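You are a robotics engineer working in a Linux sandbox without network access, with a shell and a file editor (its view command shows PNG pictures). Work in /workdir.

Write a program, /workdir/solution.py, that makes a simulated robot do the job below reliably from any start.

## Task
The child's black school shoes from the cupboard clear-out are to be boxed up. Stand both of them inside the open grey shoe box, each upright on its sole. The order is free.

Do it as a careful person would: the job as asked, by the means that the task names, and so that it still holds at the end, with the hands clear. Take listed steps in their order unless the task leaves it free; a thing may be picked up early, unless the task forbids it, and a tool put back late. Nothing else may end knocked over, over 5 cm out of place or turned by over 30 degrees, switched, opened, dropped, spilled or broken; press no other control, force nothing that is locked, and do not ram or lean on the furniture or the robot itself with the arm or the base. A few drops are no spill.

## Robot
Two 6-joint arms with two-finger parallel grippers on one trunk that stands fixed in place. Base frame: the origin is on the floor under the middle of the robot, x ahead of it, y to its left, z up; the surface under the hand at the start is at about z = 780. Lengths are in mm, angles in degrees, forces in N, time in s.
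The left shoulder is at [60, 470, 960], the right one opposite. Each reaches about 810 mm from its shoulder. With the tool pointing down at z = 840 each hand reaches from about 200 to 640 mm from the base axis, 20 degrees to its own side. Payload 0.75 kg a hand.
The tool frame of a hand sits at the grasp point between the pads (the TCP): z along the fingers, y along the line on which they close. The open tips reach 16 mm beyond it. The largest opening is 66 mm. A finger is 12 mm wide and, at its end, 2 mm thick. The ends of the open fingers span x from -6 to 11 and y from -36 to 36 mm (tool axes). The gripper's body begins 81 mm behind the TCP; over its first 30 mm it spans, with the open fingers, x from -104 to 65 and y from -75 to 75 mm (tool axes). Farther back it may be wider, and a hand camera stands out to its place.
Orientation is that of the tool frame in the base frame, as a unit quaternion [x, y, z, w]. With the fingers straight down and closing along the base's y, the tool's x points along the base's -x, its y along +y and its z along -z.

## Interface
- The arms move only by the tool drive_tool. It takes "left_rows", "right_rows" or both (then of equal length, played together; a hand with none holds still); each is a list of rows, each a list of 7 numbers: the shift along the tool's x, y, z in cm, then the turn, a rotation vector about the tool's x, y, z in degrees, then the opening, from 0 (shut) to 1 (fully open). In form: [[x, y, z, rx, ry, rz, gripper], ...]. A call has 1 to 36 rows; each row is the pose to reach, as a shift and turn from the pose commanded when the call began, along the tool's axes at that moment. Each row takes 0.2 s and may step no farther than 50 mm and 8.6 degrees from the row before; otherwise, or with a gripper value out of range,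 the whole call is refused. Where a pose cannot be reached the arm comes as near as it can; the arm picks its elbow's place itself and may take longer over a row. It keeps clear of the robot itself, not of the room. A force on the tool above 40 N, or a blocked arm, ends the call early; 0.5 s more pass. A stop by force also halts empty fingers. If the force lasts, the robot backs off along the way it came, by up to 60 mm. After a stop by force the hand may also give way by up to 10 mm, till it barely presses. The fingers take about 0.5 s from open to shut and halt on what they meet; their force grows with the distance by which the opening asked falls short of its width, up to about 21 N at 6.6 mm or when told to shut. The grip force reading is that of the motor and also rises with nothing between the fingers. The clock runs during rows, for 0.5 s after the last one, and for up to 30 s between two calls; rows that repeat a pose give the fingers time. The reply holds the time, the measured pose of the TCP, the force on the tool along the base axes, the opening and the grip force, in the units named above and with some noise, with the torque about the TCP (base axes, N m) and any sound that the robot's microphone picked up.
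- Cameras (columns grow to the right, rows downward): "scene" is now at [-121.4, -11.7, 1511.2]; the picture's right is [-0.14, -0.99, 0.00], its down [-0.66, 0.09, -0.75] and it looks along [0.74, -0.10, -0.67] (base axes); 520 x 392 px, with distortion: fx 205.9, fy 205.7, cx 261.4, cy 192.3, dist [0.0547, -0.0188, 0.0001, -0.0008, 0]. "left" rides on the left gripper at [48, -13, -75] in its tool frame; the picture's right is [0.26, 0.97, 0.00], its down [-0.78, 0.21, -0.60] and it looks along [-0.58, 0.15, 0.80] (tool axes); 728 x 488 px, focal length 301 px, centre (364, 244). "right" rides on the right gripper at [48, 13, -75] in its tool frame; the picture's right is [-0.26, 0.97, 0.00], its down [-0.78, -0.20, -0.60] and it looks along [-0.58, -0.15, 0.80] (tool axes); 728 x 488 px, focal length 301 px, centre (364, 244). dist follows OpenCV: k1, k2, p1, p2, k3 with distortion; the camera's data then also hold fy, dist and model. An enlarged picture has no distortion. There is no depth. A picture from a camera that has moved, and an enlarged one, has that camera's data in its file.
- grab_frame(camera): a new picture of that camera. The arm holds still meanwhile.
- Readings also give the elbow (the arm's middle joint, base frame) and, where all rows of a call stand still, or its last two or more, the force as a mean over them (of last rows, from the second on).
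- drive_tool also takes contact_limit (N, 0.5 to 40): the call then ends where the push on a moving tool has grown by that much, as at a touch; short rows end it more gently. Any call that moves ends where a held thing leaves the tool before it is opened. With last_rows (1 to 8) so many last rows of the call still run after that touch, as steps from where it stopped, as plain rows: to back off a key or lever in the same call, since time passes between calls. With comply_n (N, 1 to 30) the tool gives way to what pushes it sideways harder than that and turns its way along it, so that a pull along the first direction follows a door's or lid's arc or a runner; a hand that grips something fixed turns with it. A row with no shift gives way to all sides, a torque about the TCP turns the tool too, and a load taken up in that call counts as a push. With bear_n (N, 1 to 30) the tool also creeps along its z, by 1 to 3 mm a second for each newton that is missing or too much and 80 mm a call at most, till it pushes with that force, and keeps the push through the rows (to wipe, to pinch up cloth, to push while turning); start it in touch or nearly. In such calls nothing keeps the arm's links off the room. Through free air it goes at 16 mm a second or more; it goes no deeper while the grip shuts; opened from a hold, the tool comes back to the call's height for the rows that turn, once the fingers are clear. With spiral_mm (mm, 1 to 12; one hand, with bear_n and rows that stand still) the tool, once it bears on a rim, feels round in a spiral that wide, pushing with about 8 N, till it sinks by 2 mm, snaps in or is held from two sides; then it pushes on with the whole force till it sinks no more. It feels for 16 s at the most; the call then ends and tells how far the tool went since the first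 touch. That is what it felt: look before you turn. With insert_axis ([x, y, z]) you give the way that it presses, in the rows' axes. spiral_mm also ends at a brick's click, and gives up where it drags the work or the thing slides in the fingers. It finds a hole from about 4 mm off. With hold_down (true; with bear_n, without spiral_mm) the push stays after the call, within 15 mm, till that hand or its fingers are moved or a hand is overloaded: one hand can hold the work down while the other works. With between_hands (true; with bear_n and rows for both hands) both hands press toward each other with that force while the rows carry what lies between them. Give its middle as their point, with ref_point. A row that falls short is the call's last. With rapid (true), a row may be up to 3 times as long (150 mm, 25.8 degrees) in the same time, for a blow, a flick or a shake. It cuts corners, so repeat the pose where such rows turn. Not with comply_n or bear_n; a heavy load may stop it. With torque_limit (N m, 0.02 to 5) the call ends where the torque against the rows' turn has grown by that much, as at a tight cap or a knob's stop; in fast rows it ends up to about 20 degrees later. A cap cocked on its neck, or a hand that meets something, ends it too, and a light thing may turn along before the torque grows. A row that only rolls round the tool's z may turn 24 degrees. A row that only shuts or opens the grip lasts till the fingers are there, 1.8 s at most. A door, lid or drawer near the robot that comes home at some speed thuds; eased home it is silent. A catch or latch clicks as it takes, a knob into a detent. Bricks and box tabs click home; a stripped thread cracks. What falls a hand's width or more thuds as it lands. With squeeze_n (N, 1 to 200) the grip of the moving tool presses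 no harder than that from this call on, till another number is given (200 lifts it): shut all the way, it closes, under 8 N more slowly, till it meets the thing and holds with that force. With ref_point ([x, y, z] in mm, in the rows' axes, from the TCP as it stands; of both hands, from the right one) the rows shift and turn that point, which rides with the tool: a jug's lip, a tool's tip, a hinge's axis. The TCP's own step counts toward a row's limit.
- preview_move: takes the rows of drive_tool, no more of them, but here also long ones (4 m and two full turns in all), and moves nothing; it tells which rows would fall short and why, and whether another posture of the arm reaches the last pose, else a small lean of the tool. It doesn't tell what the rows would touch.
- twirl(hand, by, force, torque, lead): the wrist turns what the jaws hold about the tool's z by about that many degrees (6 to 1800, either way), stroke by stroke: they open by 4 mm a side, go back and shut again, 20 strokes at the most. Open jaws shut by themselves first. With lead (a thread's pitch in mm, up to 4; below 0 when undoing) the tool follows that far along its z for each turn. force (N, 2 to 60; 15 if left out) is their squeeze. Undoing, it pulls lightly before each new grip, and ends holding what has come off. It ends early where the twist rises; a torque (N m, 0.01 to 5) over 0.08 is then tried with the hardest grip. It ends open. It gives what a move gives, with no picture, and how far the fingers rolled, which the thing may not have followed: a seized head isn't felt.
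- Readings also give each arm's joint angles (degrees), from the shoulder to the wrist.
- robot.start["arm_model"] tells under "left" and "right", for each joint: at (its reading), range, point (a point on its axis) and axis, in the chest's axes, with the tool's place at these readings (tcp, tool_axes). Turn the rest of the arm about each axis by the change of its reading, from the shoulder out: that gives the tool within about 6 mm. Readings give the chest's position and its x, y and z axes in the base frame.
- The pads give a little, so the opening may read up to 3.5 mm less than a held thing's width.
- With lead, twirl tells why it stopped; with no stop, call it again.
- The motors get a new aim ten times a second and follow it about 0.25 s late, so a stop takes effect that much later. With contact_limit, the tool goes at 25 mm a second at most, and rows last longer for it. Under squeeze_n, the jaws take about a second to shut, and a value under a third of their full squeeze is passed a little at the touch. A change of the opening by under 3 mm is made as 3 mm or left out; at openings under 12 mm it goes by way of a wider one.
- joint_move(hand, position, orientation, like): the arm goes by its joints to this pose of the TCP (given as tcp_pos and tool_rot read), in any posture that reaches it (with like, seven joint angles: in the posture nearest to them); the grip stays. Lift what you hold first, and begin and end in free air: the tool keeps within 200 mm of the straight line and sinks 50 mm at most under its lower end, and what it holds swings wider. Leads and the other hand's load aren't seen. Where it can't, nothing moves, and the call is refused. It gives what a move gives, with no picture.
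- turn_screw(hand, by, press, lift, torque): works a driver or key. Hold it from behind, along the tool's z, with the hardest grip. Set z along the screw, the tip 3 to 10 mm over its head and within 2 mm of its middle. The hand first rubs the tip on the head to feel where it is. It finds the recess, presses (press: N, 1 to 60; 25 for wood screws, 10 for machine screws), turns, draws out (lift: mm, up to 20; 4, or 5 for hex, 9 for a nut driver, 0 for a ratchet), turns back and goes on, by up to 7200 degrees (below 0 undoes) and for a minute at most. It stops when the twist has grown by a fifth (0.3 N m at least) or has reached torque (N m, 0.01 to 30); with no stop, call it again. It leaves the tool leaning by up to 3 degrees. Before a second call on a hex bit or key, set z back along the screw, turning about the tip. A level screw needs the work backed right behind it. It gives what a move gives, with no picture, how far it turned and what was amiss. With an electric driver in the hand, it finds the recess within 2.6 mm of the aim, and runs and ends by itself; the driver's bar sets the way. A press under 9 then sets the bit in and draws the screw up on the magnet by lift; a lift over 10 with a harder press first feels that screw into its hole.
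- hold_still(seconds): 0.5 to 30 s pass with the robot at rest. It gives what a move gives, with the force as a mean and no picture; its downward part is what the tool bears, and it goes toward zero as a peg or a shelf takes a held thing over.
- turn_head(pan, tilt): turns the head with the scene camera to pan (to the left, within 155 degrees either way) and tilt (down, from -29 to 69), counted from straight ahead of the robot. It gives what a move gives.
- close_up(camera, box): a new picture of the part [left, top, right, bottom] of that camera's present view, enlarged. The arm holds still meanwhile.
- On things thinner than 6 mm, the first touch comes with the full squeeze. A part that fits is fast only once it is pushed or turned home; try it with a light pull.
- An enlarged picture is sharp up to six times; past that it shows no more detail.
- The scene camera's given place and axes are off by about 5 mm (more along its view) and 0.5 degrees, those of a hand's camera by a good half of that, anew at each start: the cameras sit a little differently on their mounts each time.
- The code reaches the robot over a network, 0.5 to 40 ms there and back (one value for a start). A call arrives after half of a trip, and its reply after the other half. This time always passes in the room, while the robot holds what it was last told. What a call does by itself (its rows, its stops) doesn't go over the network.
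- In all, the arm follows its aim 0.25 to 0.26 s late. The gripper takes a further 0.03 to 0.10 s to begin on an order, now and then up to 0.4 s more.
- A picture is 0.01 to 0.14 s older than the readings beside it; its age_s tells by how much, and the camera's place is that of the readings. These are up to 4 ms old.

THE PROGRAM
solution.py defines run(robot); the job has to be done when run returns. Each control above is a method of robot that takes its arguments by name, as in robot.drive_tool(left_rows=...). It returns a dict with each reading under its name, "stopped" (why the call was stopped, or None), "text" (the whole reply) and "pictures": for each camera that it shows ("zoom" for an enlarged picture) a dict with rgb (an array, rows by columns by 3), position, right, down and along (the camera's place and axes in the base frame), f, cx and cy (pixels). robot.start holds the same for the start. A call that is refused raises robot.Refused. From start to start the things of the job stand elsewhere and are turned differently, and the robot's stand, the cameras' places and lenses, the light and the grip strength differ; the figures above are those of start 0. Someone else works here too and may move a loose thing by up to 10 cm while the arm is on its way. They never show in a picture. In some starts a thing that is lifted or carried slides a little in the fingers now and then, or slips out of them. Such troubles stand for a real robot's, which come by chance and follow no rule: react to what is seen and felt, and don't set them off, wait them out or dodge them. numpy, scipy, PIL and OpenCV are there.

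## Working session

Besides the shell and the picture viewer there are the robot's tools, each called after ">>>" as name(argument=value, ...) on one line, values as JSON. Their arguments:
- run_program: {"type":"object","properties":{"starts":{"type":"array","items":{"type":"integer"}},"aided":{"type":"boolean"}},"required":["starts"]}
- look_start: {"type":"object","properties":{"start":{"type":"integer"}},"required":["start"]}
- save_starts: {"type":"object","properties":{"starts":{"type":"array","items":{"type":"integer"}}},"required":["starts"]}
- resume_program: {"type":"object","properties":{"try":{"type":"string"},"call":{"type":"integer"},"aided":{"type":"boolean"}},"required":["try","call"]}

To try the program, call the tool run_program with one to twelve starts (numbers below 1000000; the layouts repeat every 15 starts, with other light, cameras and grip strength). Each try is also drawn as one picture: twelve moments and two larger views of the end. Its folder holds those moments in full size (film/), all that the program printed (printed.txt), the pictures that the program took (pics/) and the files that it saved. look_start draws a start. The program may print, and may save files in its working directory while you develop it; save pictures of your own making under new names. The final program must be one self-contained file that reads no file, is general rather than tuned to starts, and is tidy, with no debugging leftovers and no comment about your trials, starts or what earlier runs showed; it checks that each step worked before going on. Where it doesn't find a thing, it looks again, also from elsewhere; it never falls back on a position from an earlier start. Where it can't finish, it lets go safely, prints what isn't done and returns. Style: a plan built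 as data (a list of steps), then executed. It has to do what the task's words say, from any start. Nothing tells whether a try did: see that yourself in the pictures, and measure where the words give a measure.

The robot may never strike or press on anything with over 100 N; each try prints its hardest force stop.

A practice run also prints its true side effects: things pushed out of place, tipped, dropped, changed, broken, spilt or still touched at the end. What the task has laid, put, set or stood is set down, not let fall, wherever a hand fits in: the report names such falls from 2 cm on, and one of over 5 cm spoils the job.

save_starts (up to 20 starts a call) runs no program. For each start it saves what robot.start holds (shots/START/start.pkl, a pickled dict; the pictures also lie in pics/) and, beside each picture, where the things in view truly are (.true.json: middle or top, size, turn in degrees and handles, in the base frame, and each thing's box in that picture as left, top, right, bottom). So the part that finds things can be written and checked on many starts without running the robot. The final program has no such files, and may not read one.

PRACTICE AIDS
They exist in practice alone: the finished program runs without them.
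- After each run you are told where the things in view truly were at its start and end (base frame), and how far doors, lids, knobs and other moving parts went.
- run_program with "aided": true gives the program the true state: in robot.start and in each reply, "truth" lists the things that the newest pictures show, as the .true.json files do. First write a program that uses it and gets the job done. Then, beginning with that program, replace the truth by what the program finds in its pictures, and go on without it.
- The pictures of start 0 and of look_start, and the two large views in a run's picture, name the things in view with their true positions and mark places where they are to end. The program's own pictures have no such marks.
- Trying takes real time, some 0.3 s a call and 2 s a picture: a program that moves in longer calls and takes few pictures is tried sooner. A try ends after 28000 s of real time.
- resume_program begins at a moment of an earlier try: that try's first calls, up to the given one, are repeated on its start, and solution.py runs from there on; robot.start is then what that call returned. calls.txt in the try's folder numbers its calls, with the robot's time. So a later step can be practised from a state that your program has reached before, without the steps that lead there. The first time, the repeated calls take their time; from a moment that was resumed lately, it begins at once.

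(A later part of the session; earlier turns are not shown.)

```bash
cd /workdir/dev; cat p1_geometry.py p2_vision.py
```

```text
"""Stand the two black school shoes upright in the open grey shoe box.

Lengths are in mm and angles in degrees; a pose is a 4 x 4 matrix in the base frame.
"""
from collections import namedtuple
from contextlib import suppress
from itertools import chain, count, islice, product

import cv2
import numpy as np
from scipy.interpolate import CubicSpline
from scipy.ndimage import gaussian_filter1d
from scipy.spatial import cKDTree
from scipy.spatial.transform import Rotation

# ---------------------------------------------------------------- shapes

BENCH_Z = 780.0
BOX_OUTER = np.array([155.5, 95.5])     # half length and half width
BOX_INNER = np.array([152.0, 92.0])
BOX_HEIGHT, BOX_FLOOR = 116.0, 4.0
RIM_Z = BENCH_Z + BOX_HEIGHT
FULL_OPENING = 66.0

# The right-foot shoe: x to the toe, z up from the sole. Each row is one place round the shoe:
# sole edge (x, y), side (x, y, z), shoulder (x, y, z), middle of the collar's roll (x, y, z).
SHOE_TABLE = np.array([
    [-103.0, -1.2, -100.6, -0.5, 30.1, -100.1, 0.5, 50.6, -94.2, -0.8, 67.2],
    [-93.7, 20.7, -89.9, 17.9, 30.1, -89.8, 15.0, 50.1, -87.8, 14.6, 66.5],
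    [-69.1, 30.3, -69.2, 27.9, 30.0, -68.8, 23.5, 49.9, -70.4, 23.3, 61.0],
    [-36.9, 30.2, -39.0, 27.1, 30.3, -41.1, 25.8, 50.1, -43.2, 24.4, 55.4],
    [-12.1, 31.3, -8.9, 27.0, 28.9, -13.1, 25.0, 49.7, -20.8, 23.1, 56.8],
    [17.9, 39.8, 18.6, 35.9, 29.4, 5.6, 25.7, 47.6, -13.6, 22.9, 59.2],
    [58.2, 43.3, 50.5, 38.8, 28.5, 26.4, 24.3, 49.5, -2.0, 17.7, 60.6],
    [91.6, 31.1, 85.2, 24.0, 32.5, 43.0, 14.3, 47.2, 4.5, 12.4, 60.0],
    [102.8, 1.8, 92.5, -1.3, 34.1, 52.3, -1.4, 46.5, 9.0, 3.3, 59.6],
    [86.8, -25.0, 80.5, -20.3, 29.8, 43.1, -14.2, 46.9, 8.2, -10.2, 59.8],
    [55.0, -40.1, 50.5, -36.4, 28.1, 27.3, -25.5, 49.1, 0.3, -21.9, 60.5],
    [20.6, -43.2, 18.5, -39.4, 30.6, 6.8, -29.5, 48.5, -10.5, -28.6, 59.9],
    [-10.4, -38.6, -9.6, -34.7, 28.8, -13.4, -31.8, 50.1, -18.3, -30.5, 57.6],
    [-38.1, -35.0, -38.8, -33.7, 30.5, -40.8, -28.6, 50.1, -42.7, -28.4, 55.2],
    [-69.8, -31.2, -69.2, -28.0, 29.8, -69.7, -24.8, 50.0, -72.5, -23.9, 61.5],
    [-92.5, -22.6, -89.5, -19.2, 30.1, -89.5, -18.9, 50.2, -88.1, -15.1, 66.5],
])
SOLE_HEIGHT, WELT_WIDTH, COLLAR_RADIUS, TOE_SPRING = 8.9, 6.8, 3.5, 7.5


def shoe_rings(points=96):
    """The right-foot shoe's surface as closed rings, from the sole to the collar's inner edge."""
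    rows = len(SHOE_TABLE)
    spline = CubicSpline(np.arange(rows + 1), np.vstack([SHOE_TABLE, SHOE_TABLE[:1]]), bc_type="periodic")
    places = np.arange(points) * rows / points
    value, slope = spline(places), spline(places, 1)

    def outward(column):
        return unit(np.c_[-slope[:, column + 1], slope[:, column], np.zeros(points)])

    sole = np.c_[value[:, :2], TOE_SPRING * np.clip((value[:, 0] - 41) / 63, 0, 1) ** 2]
    collar = value[:, 8:]
    upper = CubicSpline(range(4), [sole + SOLE_HEIGHT * UP - WELT_WIDTH * outward(0), value[:, 2:5], value[:, 5:8],
                                   collar + COLLAR_RADIUS * (0.6 * outward(8) - 0.8 * UP)], bc_type="natural")
    roll = [collar + COLLAR_RADIUS * (np.cos(a) * outward(8) + np.sin(a) * UP) for a in np.linspace(0, np.pi, 5)]
    return np.array([sole, sole + SOLE_HEIGHT / 2 * UP, sole + SOLE_HEIGHT * UP, *upper(np.linspace(0, 3, 13)), *roll])


# ---------------------------------------------------------------- poses

def unit(v):
    return v / (np.linalg.norm(v, axis=-1, keepdims=True) + 1e-12)


def wrap(angle):
    return (angle + 180.0) % 360.0 - 180.0


def pose(position=(0, 0, 0), rotation=np.eye(3)):
    result = np.eye(4)
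    result[:3, :3], result[:3, 3] = rotation, position
    return result


def turn(x=0.0, y=0.0, z=0.0):
    return Rotation.from_rotvec([x, y, z], degrees=True).as_matrix()


def turn_of(rotation):
    return Rotation.from_matrix(rotation[:3, :3]).as_rotvec(degrees=True)


def standing(x, y, yaw, z=BENCH_Z):
    return pose((x, y, z), turn(z=yaw))


def shifted(where, x=0.0, y=0.0, z=0.0):
    return pose((x, y, z)) @ where


def place(where, points):
    return points @ where[:3, :3].T + where[:3, 3]


def yaw_of(where):
    return np.degrees(np.arctan2(where[1, 0] - where[0, 1], where[0, 0] + where[1, 1]))


def tilt_of(where):
    return np.degrees(np.arccos(np.clip(where[2, 2], -1, 1)))


def difference(a, b):
    """The shift, and the turn on the spot, that lead from pose b to pose a."""
    return pose(a[:3, 3] - b[:3, 3], a[:3, :3] @ b[:3, :3].T)


def adjusted(where, change):
    return pose(where[:3, 3] + change[:3, 3], change[:3, :3] @ where[:3, :3])


def within(a, b, distance, angle):
    change = difference(a, b)
    return np.linalg.norm(change[:3, 3]) <= distance and np.linalg.norm(turn_of(change)) <= angle


def outside_by(half, points):
    """How far points lie outside a centred rectangle; negative inside."""
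    return (abs(points[..., :2]) - half).max(-1)


class Frame:
    """An estimated pose, which may ride on another."""

    def __init__(self, own, parent=None):
        self.own, self.parent = own, parent

    @property
    def pose(self):
        return self.parent.pose @ self.own if self.parent else self.own

    def rides_on(self, frame):
        return self is frame or bool(self.parent and self.parent.rides_on(frame))

    def attach(self, parent):
        self.own, self.parent = (inverse(parent.pose) @ self.pose if parent else self.pose), parent


inverse = np.linalg.inv
UP = np.array([0.0, 0.0, 1.0])
POINT_DOWN = pose(rotation=np.diag([-1.0, 1.0, -1.0]))
SHOE_RINGS = {foot: shoe_rings() * [1, foot, 1] for foot in (1, -1)}     # 1: right foot, -1: left foot


# ---------------------------------------------------------------- the gripper

# Sections of a finger in tool axes: z, least x, greatest x, thickness behind the pad.
FINGER_SECTIONS = [(16, -6, 6, 2.5), (-36, -13, 22, 21), (-50, -15, 30, 27), (-81, -15, 30, 27)]
# Rail, camera, bracket and wrist as x, y and z ranges in tool axes.
HAND_BLOCKS = [((-24, 24), (-77, 77), (-111, -81)), ((24, 65), (-25, 25), (-95, -68)),
               ((-104, -24), (-28, 28), (-150, -81)), ((-35, 35), (-35, 35), (-240, -111))]

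GRIP_X, GRIP_HEIGHT = -45.0, 43.0                  # where a shoe's side wall is pinched
APPROACH_OPENING, RELEASE_OPENING = 33.0, 18.0


def finger_parts(opening):
    """Both fingers as convex pieces of eight corners each."""
    return np.array([[(x, side * (opening / 2 + y), z) for z, low, high, thick in pair
                      for x in (low, high) for y in (0, thick)]
                     for side in (1, -1) for pair in zip(FINGER_SECTIONS, FINGER_SECTIONS[1:])], float)


def hand_parts(opening):
    return np.concatenate([finger_parts(opening), [list(product(*block)) for block in HAND_BLOCKS]])


# ---------------------------------------------------------------- fitting shapes to pictures

REACHES = (22, 18, 14, 10, 7, 5, 3.5, 2.5)             # how far each round of a fit looks for an edge
SHOE_STEP, COLLAR_STEP, BOX_STEP = 0.35, 0.5, 0.12     # contrast of a distinct edge, as a logarithm
CONVINCING, CERTAIN = 0.5, 0.8                         # agreement between a fitted shape and the pictures


def camera_pose(picture):
    return pose(picture["position"], np.c_[picture["right"], picture["down"], picture["along"]])


class View:
    """A picture whose camera rides on a frame."""

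    def __init__(self, picture, carrier, carrier_as_read):
        self.frame = Frame(inverse(carrier_as_read) @ camera_pose(picture), carrier)
        self.focal = np.array([picture["f"], picture.get("fy", picture["f"])])
        self.centre = np.array([picture["cx"], picture["cy"]])
        self.bend = picture.get("dist", (0, 0))
        self.size = np.array(picture["rgb"].shape[1::-1])
        colours = cv2.GaussianBlur(picture["rgb"].astype(np.float32), (0, 0), 0.7) + 8
        self.red = np.log(colours[..., 0])
        self.grey = np.log(colours.mean(2))
        self.blue = np.log(colours[..., 2]) - self.red
        self.free = np.ones_like(self.red)

    def local(self, points):
        camera = self.frame.pose
        return (points - camera[:3, 3]) @ camera[:3, :3]

    def project(self, points):
        local = self.local(points)
        flat = local[..., :2] / np.maximum(local[..., 2:], 3.0)
        r2 = np.minimum((flat ** 2).sum(-1, keepdims=True), 3.0)
        return self.centre + self.focal * flat * (1 + self.bend[0] * r2 + self.bend[1] * r2 ** 2)

    def cover(self, parts, margin):
        """Masks out convex pieces, given by their corners, and so many pixels round them."""
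        for part in parts:
            hull = cv2.convexHull(np.clip(self.project(part), -9000, 9000).astype(np.int32))
            cv2.fillConvexPoly(self.free, hull, 0)
            cv2.polylines(self.free, [hull], True, 0, int(2 * margin))

    def sample(self, channel, pixels):
        return cv2.remap(channel, pixels.astype(np.float32), None, cv2.INTER_LINEAR, borderMode=cv2.BORDER_REPLICATE)

    def shows(self, pixels):
        inside = ((pixels > 2) & (pixels < self.size - 3)).all(-1)
        return inside & (self.sample(self.free, np.atleast_3d(pixels.T).T).reshape(inside.shape) > 0.99)


# Points of a shape's edges, with the direction in the picture in which the channel should rise, and by how much.
Edges = namedtuple("Edges", "points normals channel step")


def outline(pixels):
    """Which points of a projected grid of rings lie on its outline, and the outward directions there."""
    low = pixels.min((0, 1))
    zoom = 300 / max(np.ptp(pixels, axis=(0, 1)).max(), 1)
    grid = (pixels - low) * zoom + 3
    lines = np.round(grid * 16).astype(np.int32)
    canvas = np.zeros((308, 308), np.uint8)
    cv2.polylines(canvas, list(lines), True, 1, shift=4)
    cv2.polylines(canvas, list(np.ascontiguousarray(lines.swapaxes(0, 1))), False, 1, shift=4)
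    border = max(cv2.findContours(canvas, cv2.RETR_EXTERNAL, cv2.CHAIN_APPROX_NONE)[0], key=len)[:, 0].astype(float)
    along = unit(gaussian_filter1d(border, 4, axis=0, order=1, mode="wrap"))[::4]
    outward = along[:, ::-1] * [-1, 1]
    grid, border = grid.reshape(-1, 2), border[::4]
    near = cKDTree(grid, balanced_tree=False, compact_nodes=False).query(border, 8)[1]
    offset = grid[near] - border[:, None]
    merit = (offset * outward[:, None]).sum(2) - 0.15 * abs((offset * along[:, None]).sum(2))
    chosen, first = np.unique(near[np.arange(len(border)), merit.argmax(1)], return_index=True)
    return chosen, outward[first]


class Shoe:
    def __init__(self, frame, foot):
        self.frame, self.foot = frame, foot
        self.hull = SHOE_RINGS[foot][::2, ::3].reshape(-1, 3)

    def edges(self, view):
        """The dark outline, and the collar's inner edge round the darker opening."""
        where = self.frame.pose
        rings = place(where, SHOE_RINGS[self.foot])
        pixels = np.clip(view.project(rings), -150, view.size + 150)
        chosen, outward = outline(pixels)
        found = [Edges(rings.reshape(-1, 3)[chosen], outward, view.red, SHOE_STEP)]
        if unit(view.frame.pose[:3, 3] - rings[-1].mean(0)) @ where[:3, 2] > 0.35:
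            crest = pixels[-3]
            outward = unit(np.roll(crest, -1, 0) - np.roll(crest, 1, 0))[:, ::-1] * [-1, 1]
            outward *= np.sign(((crest - crest.mean(0)) * outward).sum())
            innermost = (pixels[-5:] * outward).sum(2).argmin(0) - 5
            found.append(Edges(rings[innermost, np.arange(len(crest))], outward, view.grey, COLLAR_STEP))
        return found

    def hides(self, view, points):
        near, far = view.local(place(self.frame.pose, self.hull)), view.local(points)
        apart, nearest = cKDTree(unit(near)).query(unit(far))
        depth = np.linalg.norm(near[nearest], axis=1)
        return (apart * depth < 9) & (depth < np.linalg.norm(far, axis=1) + 15)


def rectangle(half, z=0.0):
    return np.array([(half[0] * x, half[1] * y, z) for x, y in ((1, 1), (-1, 1), (-1, -1), (1, -1))])


class Box:
    def __init__(self, frame):
        self.frame = frame
        self.hull = np.vstack([rectangle(BOX_OUTER, z) for z in (0, BOX_HEIGHT)])

    def edges(self, view):
        """The rim's inner edge (brown to grey) and the outline (grey to brown)."""
        where = self.frame.pose
        eye = view.frame.pose[:3, 3]
        local_eye = place(inverse(where), eye)
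        top, bottom = rectangle(BOX_OUTER, BOX_HEIGHT), rectangle(BOX_OUTER)
        inner = rectangle(BOX_INNER, BOX_HEIGHT)
        faces = [(local_eye - top[i]) @ (bottom[i] + bottom[i - 1]) > 0 for i in range(4)]
        lines = [(inner[i - 1], inner[i], 1) for i in range(4)]
        for i in range(4):
            ring = bottom if faces[i] else top
            lines.append((ring[i - 1], ring[i], -1))
            if faces[i] != faces[(i + 1) % 4]:
                lines.append((top[i], bottom[i], -1))
        points, normals = [], []
        for start, end, sense in lines:
            line = place(where, np.linspace(start, end, int(np.linalg.norm(end - start) / 6))[1:-1])
            middle = place(where, np.array([0, 0, BOX_HEIGHT if sense > 0 else BOX_HEIGHT / 2]))
            across = np.cross(line[0] - eye, line[-1] - eye)
            across *= sense * np.sign(across @ (eye - middle))
            points.append(line)
            normals.append(np.tile(unit(across @ view.frame.pose[:3, :2]), (len(line), 1)))
        return [Edges(np.concatenate(points), np.concatenate(normals), view.blue, BOX_STEP)]

    def hides(self, view, points):
        to_box = inverse(self.frame.pose)
        points, eye = place(to_box, points), place(to_box, view.frame.pose[:3, 3])
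        hidden = np.zeros(len(points), bool)
        for axis, side in product((0, 1), (1, -1)):
            share = (side * (BOX_INNER[axis] + 2) - points[:, axis]) / (eye[axis] - points[:, axis] + 1e-9)
            hit = points + share[:, None] * (eye - points)
            hidden |= ((share > 0) & (share < 1) & (hit[:, 2] < BOX_HEIGHT + 4)
                       & (abs(hit[:, 1 - axis]) < BOX_OUTER[1 - axis] + 4))
        return hidden


# Where edges were found: the shape's points, the directions in space along which they were sought,
# how far along these the edges lie, and how distinct they are (0 to 1).
Matches = namedtuple("Matches", "points directions offsets strengths")


def extent(*shapes):
    return np.vstack([place(shape.frame.pose, shape.hull) for shape in shapes])


def match_edges(view, shape, others, reach):
    blur = max(0.8, reach / 8)
    steps = np.linspace(-1, 1, 81) * (reach + 2.5 * blur)
    width = blur / (steps[1] - steps[0])
    found = [(np.zeros((0, 3)), np.zeros((0, 3)), np.zeros(0), np.zeros(0))]
    for points, normals, channel, step in shape.edges(view):
        pixels, local = view.project(points), view.local(points)
        keep = view.shows(pixels) & (local[:, 2] > 20)
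        for other in others:
            if other is not shape:
                keep &= ~other.hides(view, points)
        if not keep.any():
            continue
        points, normals, pixels, local = points[keep], normals[keep], pixels[keep], local[keep]
        probes = pixels[:, None] + steps[:, None] * (normals * view.focal / local[:, 2:])[:, None]
        rise = 2.5 * width * gaussian_filter1d(view.sample(channel, probes), width, order=1) / step
        rise *= view.shows(probes) & (abs(steps) <= reach)
        peak = np.clip((np.tanh(rise / 2) * (1 - 0.3 * (steps / reach) ** 2)).argmax(1), 1, len(steps) - 2)
        slant = -(normals * local[:, :2]).sum(1) / local[:, 2]
        directions = np.c_[normals, slant] @ view.frame.pose[:3, :3].T
        strengths = np.clip(1.25 * rise[np.arange(len(peak)), peak] - 0.25, 0, 1)
        found.append((points, directions, steps[peak], strengths))
    return Matches(*map(np.concatenate, zip(*found)))


def fit(views, shapes, spreads, others=()):
    """Moves frames till the shapes' edges lie on those in the pictures.

    spreads tells for each frame that may move how far off it may be, along and about its parent's axes.
    """
    beliefs = [frame.own for frame in spreads]
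    firmness = np.maximum(np.concatenate(list(spreads.values())), 1e-3) ** -2.0
    change = np.zeros(len(firmness))
    for reach in REACHES:
        slopes, offsets, strengths = [], [], []
        for view, shape in product(views, shapes):
            found = match_edges(view, shape, [*shapes, *others], reach)
            columns = []
            for frame in spreads:
                sign = shape.frame.rides_on(frame) - view.frame.rides_on(frame)
                axes = sign * (frame.parent.pose[:3, :3] if frame.parent else np.eye(3))
                moment = np.radians(np.cross(found.points - frame.pose[:3, 3], found.directions))
                columns += [found.directions @ axes, moment @ axes]
            slopes.append(np.hstack(columns))
            offsets.append(found.offsets)
            strengths.append(found.strengths)
        slopes, strengths = np.vstack(slopes), np.concatenate(strengths)
        offsets = np.concatenate(offsets) + slopes @ change
        for tolerance in reach * np.array([0.6, 0.4, 0.3, 0.2, 0.15]):
            weights = strengths / (1 + ((offsets - slopes @ change) / tolerance) ** 2) / (0.6 * reach) ** 2
            change = np.linalg.solve((slopes.T * weights) @ slopes + np.diag(firmness), (slopes.T * weights) @ offsets)
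        for frame, belief, part in zip(spreads, beliefs, change.reshape(-1, 6)):
            frame.own = adjusted(belief, pose(part[:3], turn(*part[3:])))


def agreement(views, shape, others=()):
    """The share of the shape's visible edges that the pictures bear out; low if hardly any are visible."""
    found = [match_edges(view, shape, others, 3.0) for view in views]
    support = sum((f.strengths * np.exp(-0.5 * (f.offsets / 1.2) ** 2)).sum() for f in found)
    return support / max(sum(len(f.offsets) for f in found), 35)


def best_fit(views, shapes, spreads, guesses=(), others=(), enough=CERTAIN):
    """Fits once from each guess at the first frame of spreads, and returns the first shape's best agreement.

    The frames keep that fit if it is convincing, and otherwise stay as they were.
    """
    def assume(poses):
        for frame, own in zip(spreads, poses):
            frame.own = own

    before = [frame.own for frame in spreads]
    best_score, best = 0.0, before
    for guess in guesses or before[:1]:
        assume([guess, *before[1:]])
        fit(views, shapes, spreads, others)
        score = agreement(views, shapes[0], [*shapes, *others])
        if score > best_score:
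            best_score, best = score, [frame.own for frame in spreads]
        if score > enough:
            break
    assume(best if best_score >= CONVINCING else before)
    return best_score
```

```bash
cd /workdir/dev; cat p3_search.py p4_robot.py
```

```text
# ---------------------------------------------------------------- searching pictures

CELL = 4.0
MAP = np.stack(np.meshgrid(np.arange(100, 760, CELL), np.arange(-760, 600, CELL), indexing="ij"), -1)

# How far off a pose may be: along its x, y and z, and about them.
SOUGHT = (40, 40, 0, 0, 0, 20)
KNOWN = (4, 4, 0, 0, 0, 2.5)
UNSTEADY = (6, 6, 4, 5, 5, 4)
FALLEN = (50, 50, 60, 20, 20, 20)
SCENE_CAMERA = (7, 5, 7, 0.5, 0.5, 0.5)
TOOL = (6, 6, 6, 2.5, 2.5, 2.5)
PINCH = (4, 2, 6, 5, 12, 4)
SHOE_MIDDLE = 35 * UP


def from_above(view, channel, z):
    """A channel of the picture, laid on the map as if all that it shows were at one height; NaN where unseen."""
    pixels = view.project(np.dstack([MAP, np.full(MAP.shape[:2], z)]))
    return np.where(view.shows(pixels), view.sample(channel, pixels), np.nan)


def likely_places(image, half, inner, outer, yaw_step, apart):
    """Yields, best first, where and how turned a rectangle parts a low inner band of the map from a high outer one."""
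    offsets = np.stack(np.meshgrid(*[np.arange(-50, 51) * CELL] * 2, indexing="ij"), -1)
    image = np.nan_to_num(image, nan=np.nanmean(image)).astype(np.float32)
    yaws = np.arange(0, 180, yaw_step)
    scores = []
    for yaw in yaws:
        distance = outside_by(half, offsets @ turn(z=yaw)[:2, :2])
        low, high = ((distance > band[0]) & (distance <= band[1]) for band in (inner, outer))
        scores.append(cv2.filter2D(image, -1, high / high.sum() - low / low.sum()))
    best_yaw, score = yaws[np.argmax(scores, 0)], np.max(scores, 0)
    for _ in range(10):
        cell = np.unravel_index(score.argmax(), score.shape)
        yield standing(*MAP[cell], best_yaw[cell]), score[cell]
        score[np.linalg.norm(MAP - MAP[cell], axis=2) < apart] = -np.inf


def box_guesses(view):
    """The box is brown or dark within, but grey on its thin rim and outside."""
    red, blue = (from_above(view, channel, RIM_Z) for channel in (view.red, view.blue))
    grey = np.clip((blue - np.nanpercentile(blue, 20)) / 0.35, 0, 1)
    greyer_than_beside = np.tanh((blue - cv2.GaussianBlur(blue, (0, 0), 2)) / 0.06)
    image = np.where(red < np.nanmedian(red) - 0.9, -0.3, grey + greyer_than_beside)
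    for guess, _ in likely_places(image, BOX_INNER, (-12, -3), (-1, 5), 2, 25):
        yield guess


def shoe_guesses(views):
    """A shoe is darker and less brown than the bench and the inside of the box."""
    maps = []
    for view in views:
        red, blue = (from_above(view, channel, BENCH_Z + SHOE_MIDDLE[2]) for channel in (view.red, view.blue))
        brown = blue < np.nanpercentile(blue, 40)
        maps.append(np.clip((np.median(red[brown]) - red) / 0.7, 0, 1)
                    * np.clip((blue - np.median(blue[brown])) / 0.25, 0, 1))
    places = likely_places(-np.fmax.reduce(maps), np.array([103, 42]), (-99, -5), (25, 45), 10, 70)
    return [guess for guess, score in places if score > 0.2]


def upright_poses(_, guess):
    return [guess @ pose(rotation=turn(z=way + yaw)) for yaw, way in product((0, 20, -20), (0, 180))]


def fallen_poses(view, guess):
    """Poses, pitched and rolled every way, in which a shoe would show where and as slanted as the guess does."""
    middle = place(guess, SHOE_MIDDLE)
    ray = unit(view.frame.pose[:3, 3] - middle)
    across = unit(np.cross(ray, guess[:3, 0]))
    return [pose(middle + 40 * ray, turn(*(pitch * across)) @ guess[:3, :3] @ turn(z=way) @ turn(x=roll))
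            @ pose(-SHOE_MIDDLE) for pitch, roll, way in product((0, 30, -30, 60, -60), range(0, 360, 45), (0, 180))]


def identify_shoe(view, guess, feet, others):
    """The shoe that the picture shows near a guess, or None. A fallen one, which fits more freely, must fit better."""
    best_score, best = CONVINCING + 0.08, None
    for poses, spread, handicap in ((upright_poses, SOUGHT, 0), (fallen_poses, FALLEN, 0.12)):
        for foot in feet:
            shoe = Shoe(Frame(guess), foot)
            score = best_fit([view], [shoe], {shoe.frame: spread}, poses(view, guess), others, enough=0.88) - handicap
            if score > best_score:
                best_score, best = score, shoe
        if best_score > CERTAIN:
            break
    return best


def bare_bench(view):
    """Where the map has the colour of the bench."""
    red, blue = (from_above(view, channel, BENCH_Z) for channel in (view.red, view.blue))
    middle = outside_by(np.array([130, 380]), MAP - (380, -50)) < 0
    return (abs(blue - np.nanmedian(blue[middle])) < 0.16) & (red > np.nanmedian(red[middle]) - 0.9)


def bench_edges(bench):
    """The x of the bench's near edge, and the y of its right and of its left end."""
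    near = (bench.mean(1) > 0.2).argmax()
    width = MAP[0, bench[near:near + 60].mean(0) > 0.2, 1]
    return MAP[near, 0, 0], width.min(initial=0), width.max(initial=0)


# ---------------------------------------------------------------- the robot

LINK_LENGTH = 303.0               # of the upper arm, and of the forearm
ARM_REACH = 582.0                 # from shoulder to wrist
TOOL_LENGTH = 200.0               # from wrist to grasp point
ROLL_LIMIT = 162.0
TRAVEL_Z = 1010.0
BLOCKED_FORCE = 18.0
LEAST_HELD_WIDTH, GREATEST_HELD_WIDTH = 1.2, 11.0
TRUNK_FRONT, TRUNK_Z = 150.0, 935.0                       # below that height the hand must stay ahead of this
TRUNK_MASK = rectangle((80, 560), 1020) + (20, 0, 0)      # what the trunk hides from the head
PARKING = {"left": (230, 480, 1080), "right": (200, -620, 1080)}


class Setback(Exception):
    """A step did not have the result that it should."""


def call(robot, control, **arguments):
    """Calls one of the robot's controls; a refusal is a setback like any other."""
    try:
        return getattr(robot, control)(**arguments)
    except robot.Refused as refusal:
        raise Setback(f"{control} was refused: {refusal}") from refusal


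def at_height(where, z):
    return shifted(where, z=z - where[2, 3])


def backed_off(tool, distance):
    return tool @ pose((0, 0, -distance))


class Arm:
    """One arm. Its tool frame is where the tool is believed to be: the readings, corrected by what pictures showed."""

    def __init__(self, robot, hand):
        self.robot, self.hand = robot, hand
        self.shoulder = np.array([60.0, 470.0 if hand == "left" else -470.0, 960.0])
        self.as_read, self.tool = np.eye(4), Frame(np.eye(4))
        self.take_readings(robot.start)
        self.aim, self.opening = self.as_read, FULL_OPENING
        self.mount = inverse(self.as_read) @ camera_pose(robot.start["pictures"][hand])

    def take_readings(self, reply):
        self.width, self.force = reply[f"{self.hand}_grip_width"], reply[f"{self.hand}_wrist_force"]
        self.elbow = np.array(reply[f"{self.hand}_elbow"])
        self.follow(pose(reply[f"{self.hand}_tcp_pos"], Rotation.from_quat(reply[f"{self.hand}_tool_rot"]).as_matrix()))

    def follow(self, as_read):
        self.tool.own = adjusted(as_read, difference(self.tool.own, self.as_read))
        self.as_read = as_read

    def bearing(self, tool):
        x, y = tool[:2, 3] - self.shoulder[:2]
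        return np.degrees(np.arctan2(y, x))

    def roll(self, tool):
        return wrap(yaw_of(tool @ POINT_DOWN) - self.bearing(tool))

    def between(self, start, end, share):
        """A pose on the way from start to end, turning the way round that the wrist allows."""
        def coordinates(tool):
            yaw = self.bearing(tool) + self.roll(tool)
            return np.r_[tool[:3, 3], turn_of((tool @ POINT_DOWN)[:3, :3] @ turn(z=-yaw)), yaw]

        mixed = (1 - share) * coordinates(start) + share * coordinates(end)
        return pose(mixed[:3], turn(*mixed[3:6]) @ turn(z=mixed[6])) @ POINT_DOWN

    def to_wrist(self, tool):
        return tool[:3, 3] - TOOL_LENGTH * tool[:3, 2] - self.shoulder

    def overreach(self, tool):
        return np.linalg.norm(self.to_wrist(tool)) - ARM_REACH

    def wrist_allows(self, tool):
        """Whether the wrist's three joints can turn the tool that way, with the elbow up."""
        x, y, z = self.to_wrist(tool)
        dip = np.arccos(min(np.linalg.norm((x, y, z)) / (2 * LINK_LENGTH), 1))
        forearm = Rotation.from_euler("ZY", [np.arctan2(y, x), np.arctan2(np.hypot(x, y), z) + dip])
        twist, bend, roll = Rotation.from_matrix(forearm.as_matrix().T @ tool[:3, :3]).as_euler("ZYZ", degrees=True)
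        return abs(twist) < 75 and 20 < bend < 120 and abs(roll) < ROLL_LIMIT

    def within_reach(self, tool):
        """The pose, leaning toward the shoulder as far as it must, about a held shoe's sole or the rim's level."""
        depth = max(tool[2, 3] - RIM_Z, GRIP_HEIGHT)
        pivot = tool[:3, 3] + depth * tool[:3, 2]
        axis = unit(np.cross((0, 0, 1), self.shoulder - pivot))
        for _ in range(6):
            lean = np.degrees(max(self.overreach(tool), 0) / (TOOL_LENGTH + depth))
            tool = pose(pivot, turn(*(lean * axis))) @ pose(-pivot) @ tool
        return tool

    def rows_between(self, start, end, step):
        for rows in count(int(np.linalg.norm(end[:3, 3] - start[:3, 3]) / step) + 1):
            path = [start] + [self.within_reach(self.between(start, end, (row + 1) / rows)) for row in range(rows)]
            if all(within(a, b, 48, 8.2) for a, b in zip(path, path[1:])) or rows > 90:
                return path[1:]

    def move(self, *targets, opening=None, exactly=False, step=40, **limits):
        """Moves the tool through the targets, and returns why it was stopped, or None.

        exactly makes up for the present lag of the soft joints, which lasts while a move goes on the same way.
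        """
        self.opening = self.opening if opening is None else opening
        correction = difference(self.aim if exactly else self.as_read, self.tool.pose)
        path = [self.aim]
        for target in targets:
            path += self.rows_between(path[-1], self.within_reach(adjusted(target, correction)), step)
        for first in range(0, len(path) - 1, 21):
            stopped = self.drive(path[first:first + 22], **limits)
            if stopped:
                return stopped
        return None

    def drive(self, path, **limits):
        rows = [[*(row[:3, 3] / 10), *turn_of(row), self.opening / FULL_OPENING] for row in inverse(path[0]) @ path[1:]]
        reply = call(self.robot, "drive_tool", **{f"{self.hand}_rows": rows}, **limits)
        self.take_readings(reply)
        stopped = reply["stopped"]
        if not stopped:
            self.aim = path[-1]
        elif "measured" in stopped:
            self.aim = self.as_read
        else:
            passed = [self.between(a, b, share) for a, b in zip(path, path[1:]) for share in np.linspace(0, 1, 9)]
            self.aim = min(passed, key=lambda tool: np.linalg.norm(tool[:3, 3] - self.as_read[:3, 3]))
        if not within(self.aim, self.as_read, 35, 10):
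            self.aim = self.as_read
            return stopped or "the arm fell short"
        return stopped

    def set_fingers(self, opening):
        self.opening = opening
        self.drive([self.aim] * 4)

    def descend(self, target, height):
        """Comes along the fingers to that height over the target, in stages that each correct what the last left."""
        for _ in range(20):
            level = (target - self.tool.pose)[:3, 3] @ target[:3, 2]
            if level < height + 2.5:
                return
            self.move(backed_off(target, max(level - 18, height)), exactly=True, step=7)
            if self.force[2] > BLOCKED_FORCE or self.opening == 0 and self.width < LEAST_HELD_WIDTH:
                break
        raise Setback("the way down was not free" if self.width > LEAST_HELD_WIDTH else "the shoe slipped out")

    def touch_down(self, target):
        """Goes down till the load rests, at about the target, and stops pressing."""
        for limit in (8, 35):
            if self.tool.pose[2, 3] > target[2, 3] + 5:
                self.move(shifted(target, z=-10), exactly=True, step=4, contact_limit=limit)
        self.move(self.tool.pose)

    def insist(self, *targets, **options):
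        """Moves through free air, where only the joints' friction can feign a force: a stop is tried once more."""
        stopped = self.move(*targets, **options)
        if stopped and "left the tool" not in stopped and self.tool.pose[2, 3] > TRAVEL_Z - 30:
            stopped = self.move(targets[-1], **options)
        if stopped:
            raise Setback(stopped)

    def rise(self, z):
        """Goes straight up to at least about that height."""
        for _ in range(4):
            if self.tool.pose[2, 3] > z - 22:
                return
            self.move(at_height(self.tool.pose, z + 8), step=25)
        raise Setback("the way up was not free")

    def travel(self, target, opening=None):
        """Goes up, over whatever stands on the bench, and down to the target."""
        self.rise(TRAVEL_Z)
        self.insist(at_height(target, max(target[2, 3], TRAVEL_Z)), target, opening=opening)

    def park(self):
        parked = pose(PARKING[self.hand]) @ POINT_DOWN
        if not within(self.tool.pose, parked, 30, 15):
            self.travel(parked)

    def view(self):
        picture = self.robot.grab_frame(camera=self.hand)["pictures"][self.hand]
        self.follow(camera_pose(picture) @ inverse(self.mount))
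        view = View(picture, self.tool, self.as_read)
        view.cover(place(self.tool.pose, finger_parts(self.width)), 7)
        return view

    def parts(self):
        """The hand and the arm's links as convex pieces."""
        cube = np.array(list(product((-40, 40), repeat=3)))
        joints = [place(self.tool.pose, np.array([0, 0, -TOOL_LENGTH])), self.elbow, self.shoulder]
        return [*place(self.tool.pose, hand_parts(self.width)),
                *(np.vstack([a + cube, b + cube]) for a, b in zip(joints, joints[1:]))]


class SceneCamera:
    def __init__(self, robot, arms):
        self.robot, self.arms = robot, arms
        robot.turn_head(pan=-5, tilt=48)
        picture = robot.grab_frame(camera="scene")["pictures"]["scene"]
        self.as_read = camera_pose(picture)
        self.frame = Frame(self.as_read)
        self.whole = View(picture, self.frame, self.as_read)

    def view(self, points):
        """An enlarged picture that takes in the points, with the robot masked out."""
        pixels = self.whole.project(points)
        size = self.whole.size * np.clip(((np.ptp(pixels, axis=0) + 18) / self.whole.size).max(), 1 / 6, 0.9)
        corner = np.clip((pixels.min(0) + pixels.max(0) - size) / 2, 0, self.whole.size - size)
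        box = [int(value) for value in (*corner, *(corner + size))]
        picture = call(self.robot, "close_up", camera="scene", box=box)["pictures"]["zoom"]
        view = View(picture, self.frame, self.as_read)
        view.cover([TRUNK_MASK, *chain(*(arm.parts() for arm in self.arms))], 6)
        return view
```

```bash
cd /workdir/dev; cat p5_plan.py
```

```text
# ---------------------------------------------------------------- planning

Step = namedtuple("Step", "action arm shoe target")

# Good places for the right and the left shoe in the box (x, y, yaw), and the room that they leave all round.
PACKINGS = [((34.9, 39.6, -6.8), (-36.5, -36.6, 171.4), 14.1),
            ((39.5, -40.8, 7.7), (-41.2, 27.2, 16.3), 10.8),
            ((39.8, 44.6, -6.8), (-39.8, -40.4, 1.2), 9.2)]
LEAST_ROOM = 3.0
RELAY_EFFORT = 25.0               # of setting a shoe down for the other hand
FAILURE_EFFORTS = (0, 4, 10, np.inf)     # added to a grip that has failed so many times
FALLEN_TILT = 65.0                # a shoe that leans farther sideways is better rolled over before it is taken
PUSH_X, PUSH_RUN_UP = -20.0, 26.0     # where along a fallen shoe the fingers push, and from how far
HAND_CORNERS = hand_parts(RELEASE_OPENING).reshape(-1, 3)
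BODY_CORNERS = HAND_CORNERS[HAND_CORNERS[:, 2] < -60]


def packings():
    """Each packing, also mirrored and turned end for end: the places by foot, in the box's axes, and the room."""
    for (*pair, room), mirror, way in product(PACKINGS, (1, -1), (0, 180)):
        yield {foot * mirror: pose(rotation=turn(z=way)) @ standing(x, y * mirror, yaw * mirror, BOX_FLOOR)
               for foot, (x, y, yaw) in zip((1, -1), pair)}, room


def sole_of(shoe, where=None):
    return place(shoe.frame.pose if where is None else where, SHOE_RINGS[shoe.foot][0])


def stands_flat(shoe):
    return tilt_of(shoe.frame.pose) < 8 and shoe.frame.pose[2, 3] < BENCH_Z + BOX_FLOOR + 8


def is_boxed(shoe, box):
    return stands_flat(shoe) and outside_by(BOX_INNER, place(inverse(box.frame.pose), sole_of(shoe))).max() < 8


def roomiest(shoe, start, neighbour):
    """The place near start, in the box's axes, that keeps a shoe farthest from the walls and its neighbour."""
    shifts = np.array([(x, y, 0) for x in range(-12, 13, 3) for y in range(-8, 9)], float)
    middle = neighbour.frame.own[:2, 3]
    beside = cKDTree(sole_of(neighbour, neighbour.frame.own)[:, :2] - middle)
    options = []
    for yaw in np.arange(-6, 6.1, 1.5):
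        turned = start @ pose(rotation=turn(z=yaw))
        points = (sole_of(shoe, turned)[::2] + shifts[:, None])[..., :2]
        apart, nearest = beside.query(points - middle)
        overlaps = np.linalg.norm(points - middle, axis=2) < np.linalg.norm(beside.data[nearest], axis=2) - 2
        room = np.minimum(-outside_by(BOX_INNER, points), np.where(overlaps, -apart, apart)).min(1)
        best = (room - 0.03 * np.linalg.norm(shifts, axis=1)).argmax()
        options.append((shifted(turned, *shifts[best]), room[best]))
    return max(options, key=lambda option: option[1])


def grips(foot):
    """Tool poses, in the shoe's axes, that pinch either side wall of its opening, with the camera on either side."""
    return [pose((GRIP_X, foot * y, GRIP_HEIGHT), turn(z=camera + foot * yaw)) @ POINT_DOWN
            for y, yaw in ((23.5, -2), (-26.5, -3)) for camera in (0, 180)]


def slant_of(grip):
    return tilt_of(grip @ POINT_DOWN)


def slanted_grips(grip, where):
    """The grip, and for a leaning shoe also slanted ones that let the tool lean less; each with the effort it adds."""
    lean, axis = tilt_of(where), unit(np.cross(where[2, :3], UP))
    for slant in (0, 15, 30, 42):
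        if slant <= lean < slant + 68:
            yield adjusted(grip, pose(rotation=turn(*(-slant * axis)))), (slant / 15) ** 2 + ((lean - slant) / 22) ** 2


def beyond(back, tool):
    """How far the hand reaches, at the height of tall things, past the line up to which the bench is clear."""
    corners = place(tool, BODY_CORNERS)
    return corners[corners[:, 2] < TRAVEL_Z - 45, 0].max(initial=back) - back


def meets_trunk(tool):
    corners = place(tool, BODY_CORNERS)
    return corners[corners[:, 2] < TRUNK_Z, 0].min(initial=np.inf) < TRUNK_FRONT


def stooped(tool, back):
    """The pose, leaning as far as it must to keep the hand's body off the trunk and the things at the back."""
    way = 1 if meets_trunk(tool) else -1
    for lean in range(0, 36, 5):
        leaning = adjusted(tool, pose(rotation=turn(y=way * lean)))
        if beyond(back, leaning) < 15 and not meets_trunk(leaning):
            break
    return leaning


def effort(arm, tool, scene):
    """How hard it is for an arm to bring its tool there; infinite if it can't."""
    if arm.overreach(tool) > 24 or meets_trunk(tool) or not arm.wrist_allows(tool):
        return np.inf
    corners = place(tool, HAND_CORNERS)
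    to_box = inverse(scene.box.frame.pose)
    if outside_by(BOX_INNER, place(to_box, tool[:3, 3])) < 0:
        from_wall = -outside_by(BOX_INNER, place(to_box, corners))
    else:
        from_wall = outside_by(BOX_OUTER, place(to_box, corners))
    on_rim = max(np.minimum(10 - from_wall, RIM_Z + 12 - corners[:, 2]).max(), 0)
    overhanging = beyond(scene.back, tool)
    if on_rim > 16 or overhanging > 40 or corners[:, 2].min() < BENCH_Z + 10:
        return np.inf
    stretch = max(arm.overreach(at_height(tool, TRAVEL_Z)), 0)
    return on_rim ** 2 / 10 + overhanging / 8 + (stretch / 19) ** 2


def reaching(arm, shoe, where, grip, scene, failures):
    """The effort of bringing the tool to a grip on a shoe that is there; it grows each time that this grip fails."""
    tool = stooped(where @ grip, scene.back)
    failed = sum(step.arm is arm and step.shoe.foot == shoe.foot and within(step.target, grip, 20, 20)
                 for step in failures)
    return (effort(arm, tool, scene) + tilt_of(inverse(tool) @ where @ grip) / 4
            + FAILURE_EFFORTS[min(failed, len(FAILURE_EFFORTS) - 1)])


def transfer(arms, shoe, start, goal, scene, failures):
    """The effort and the steps of the easiest way for one arm to move a shoe from start to the frame goal."""
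    best = np.inf, []
    for arm, straight in product(arms, grips(shoe.foot)):
        end = goal.pose @ straight
        setting_down = effort(arm, end, scene)
        for grip, awkwardness in slanted_grips(straight, start) if setting_down < best[0] else ():
            total = (reaching(arm, shoe, start, grip, scene, failures) + awkwardness + setting_down
                     + abs(arm.roll(start @ grip) - arm.roll(end)) / 70)
            if total < best[0]:
                best = total, [Step("reach", arm, shoe, grip), Step("pinch", arm, shoe, grip),
                               Step("lift", arm, shoe, None), Step("carry", arm, shoe, goal),
                               Step("lower", arm, shoe, goal), Step("release", arm, shoe, goal),
                               Step("park", arm, None, None)]
    return best


def is_free(shoe, where, scene, margin=20):
    """Whether a shoe could stand there on the bench, clear of the box and the other shoe."""
    sole = sole_of(shoe, where)
    others = [extent(other)[:, :2] for other in scene.shoes if other is not shoe]
    return (outside_by(BOX_OUTER, place(inverse(scene.box.frame.pose), sole)).min() > margin
            and all(cKDTree(other).query(sole[:, :2])[0].min() > margin for other in others))


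def free_places(shoe, scene):
    """Places on the bare bench, round the box, where a shoe can stand."""
    inland = cv2.erode(scene.bench.astype(np.uint8), np.ones((7, 7), np.uint8))
    box = scene.box.frame.pose
    for x, y, yaw in product(range(240, 520, 25), range(-360, 361, 20), range(0, 360, 30)):
        where = standing(x, box[1, 3] + y, yaw_of(box) + yaw)
        sole = sole_of(shoe, where)
        cells = np.clip((sole[:, :2] - MAP[0, 0]) / CELL, 0, np.array(inland.shape) - 1).astype(int)
        if inland[tuple(cells.T)].mean() > 0.97 and sole[:, 0].max() < scene.back and is_free(shoe, where, scene):
            yield where


def rolling(shoe):
    """The way of fingertips that roll a fallen shoe over its lower edge toward its sole, and where it then stands."""
    where, points = shoe.frame.pose, extent(shoe)
    along = unit(where[:3, 0] * (1, 1, 0))
    across = np.cross(along, UP)
    across *= -np.sign(across @ where[:3, 2])
    pivot = points[(points @ (across - 2 * UP)).argmax()]
    middle = points[abs(shoe.hull[:, 0] - PUSH_X) < 25]
    contact = middle[(middle @ (UP - across)).argmax()]
    contact = contact + along * (along @ (place(where, np.array([PUSH_X, 0, 0])) - contact))
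    rolls = [pose(pivot, turn(*(angle * np.cross(UP, across)))) @ pose(-pivot) for angle in range(0, 91, 10)]
    stroke = [contact - PUSH_RUN_UP * across, *(place(roll, contact) - 6 * across for roll in rolls[:7])]
    return np.array(stroke), rolls[-1] @ where


def righting(arms, shoe, scene, failures):
    """The steps of the easiest way to roll a fallen shoe over; none if it has no room for that."""
    stroke, landing = rolling(shoe)
    in_box = outside_by(BOX_INNER, place(inverse(scene.box.frame.pose), sole_of(shoe, landing))).max() < 25
    on_bench = is_free(shoe, landing, scene, -12) and scene.front + 25 < landing[0, 3] < scene.back
    x, y, _ = stroke[1] - stroke[0]
    best = RELAY_EFFORT, []
    for arm, camera in product(arms, (0, 180)) if in_box or on_bench else ():
        tool = pose(stroke[0], turn(z=np.degrees(np.arctan2(y, x)) + camera)) @ POINT_DOWN
        grip = inverse(shoe.frame.pose) @ tool
        total = reaching(arm, shoe, shoe.frame.pose, grip, scene, failures)
        if total < best[0]:
            best = total, [Step("reach", arm, shoe, grip), Step("roll_over", arm, shoe, grip),
                           Step("park", arm, None, None)]
    return best[1]


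def boxing(arms, waiting, scene, failures):
    """The steps of the easiest way to stand the waiting shoes in the box, beside any that is to stay there."""
    staying = [shoe for shoe in scene.shoes if shoe not in waiting and shoe.frame.parent]
    spots = {}

    def easiest_way(shoe, goal, to_beat):
        direct = transfer(arms, shoe, shoe.frame.pose, goal, scene, failures)
        least = min(effort(arm, goal.pose @ grip, scene) for arm, grip in product(arms, grips(shoe.foot)))
        if RELAY_EFFORT + least >= min(direct[0], to_beat):
            return direct
        if shoe not in spots:
            there = [(spot, transfer(arms, shoe, shoe.frame.pose, Frame(spot), scene, failures))
                     for spot in free_places(shoe, scene)]
            spots[shoe] = [(spot, way) for spot, way in there if way[1]]
        ways = [direct]
        for spot, (first_effort, first_steps) in spots[shoe]:
            second_effort, second_steps = transfer(arms, shoe, spot, goal, scene, failures)
            ways.append((RELAY_EFFORT + first_effort + second_effort, first_steps + second_steps))
        return min(ways, key=lambda way: way[0])

    best = np.inf, []
    for places, room in packings():
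        for neighbour, shoe in product(staying, waiting):
            places[shoe.foot], room = roomiest(shoe, places[shoe.foot], neighbour)
        if room > LEAST_ROOM:
            cramped = 150 / room
            ways = {shoe: easiest_way(shoe, Frame(places[shoe.foot], scene.box.frame), best[0] - cramped)
                    for shoe in waiting}
            order = sorted(waiting, key=lambda shoe: (stands_flat(shoe), not shoe.frame.parent, -ways[shoe][0]))
            total = cramped + sum(ways[shoe][0] for shoe in order)
            if total < best[0]:
                best = total, [step for shoe in order for step in ways[shoe][1]]
    return best[1]


def make_plan(arms, scene, failures, dropped):
    """The next steps: a fallen shoe is righted first, and a boxed one is moved only if it fell in or is in the way."""
    for shoe in scene.shoes:
        where = shoe.frame.pose
        if tilt_of(where) > FALLEN_TILT and abs(where[2, 0]) < 0.5 and (steps := righting(arms, shoe, scene, failures)):
            return steps
    waiting = [shoe for shoe in scene.shoes if shoe.foot in dropped or not is_boxed(shoe, scene.box)]
    for shoes in (waiting, scene.shoes, *([shoe] for shoe in waiting)) if waiting else ():
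        if steps := boxing(arms, shoes, scene, failures):
            return steps
    return []
```

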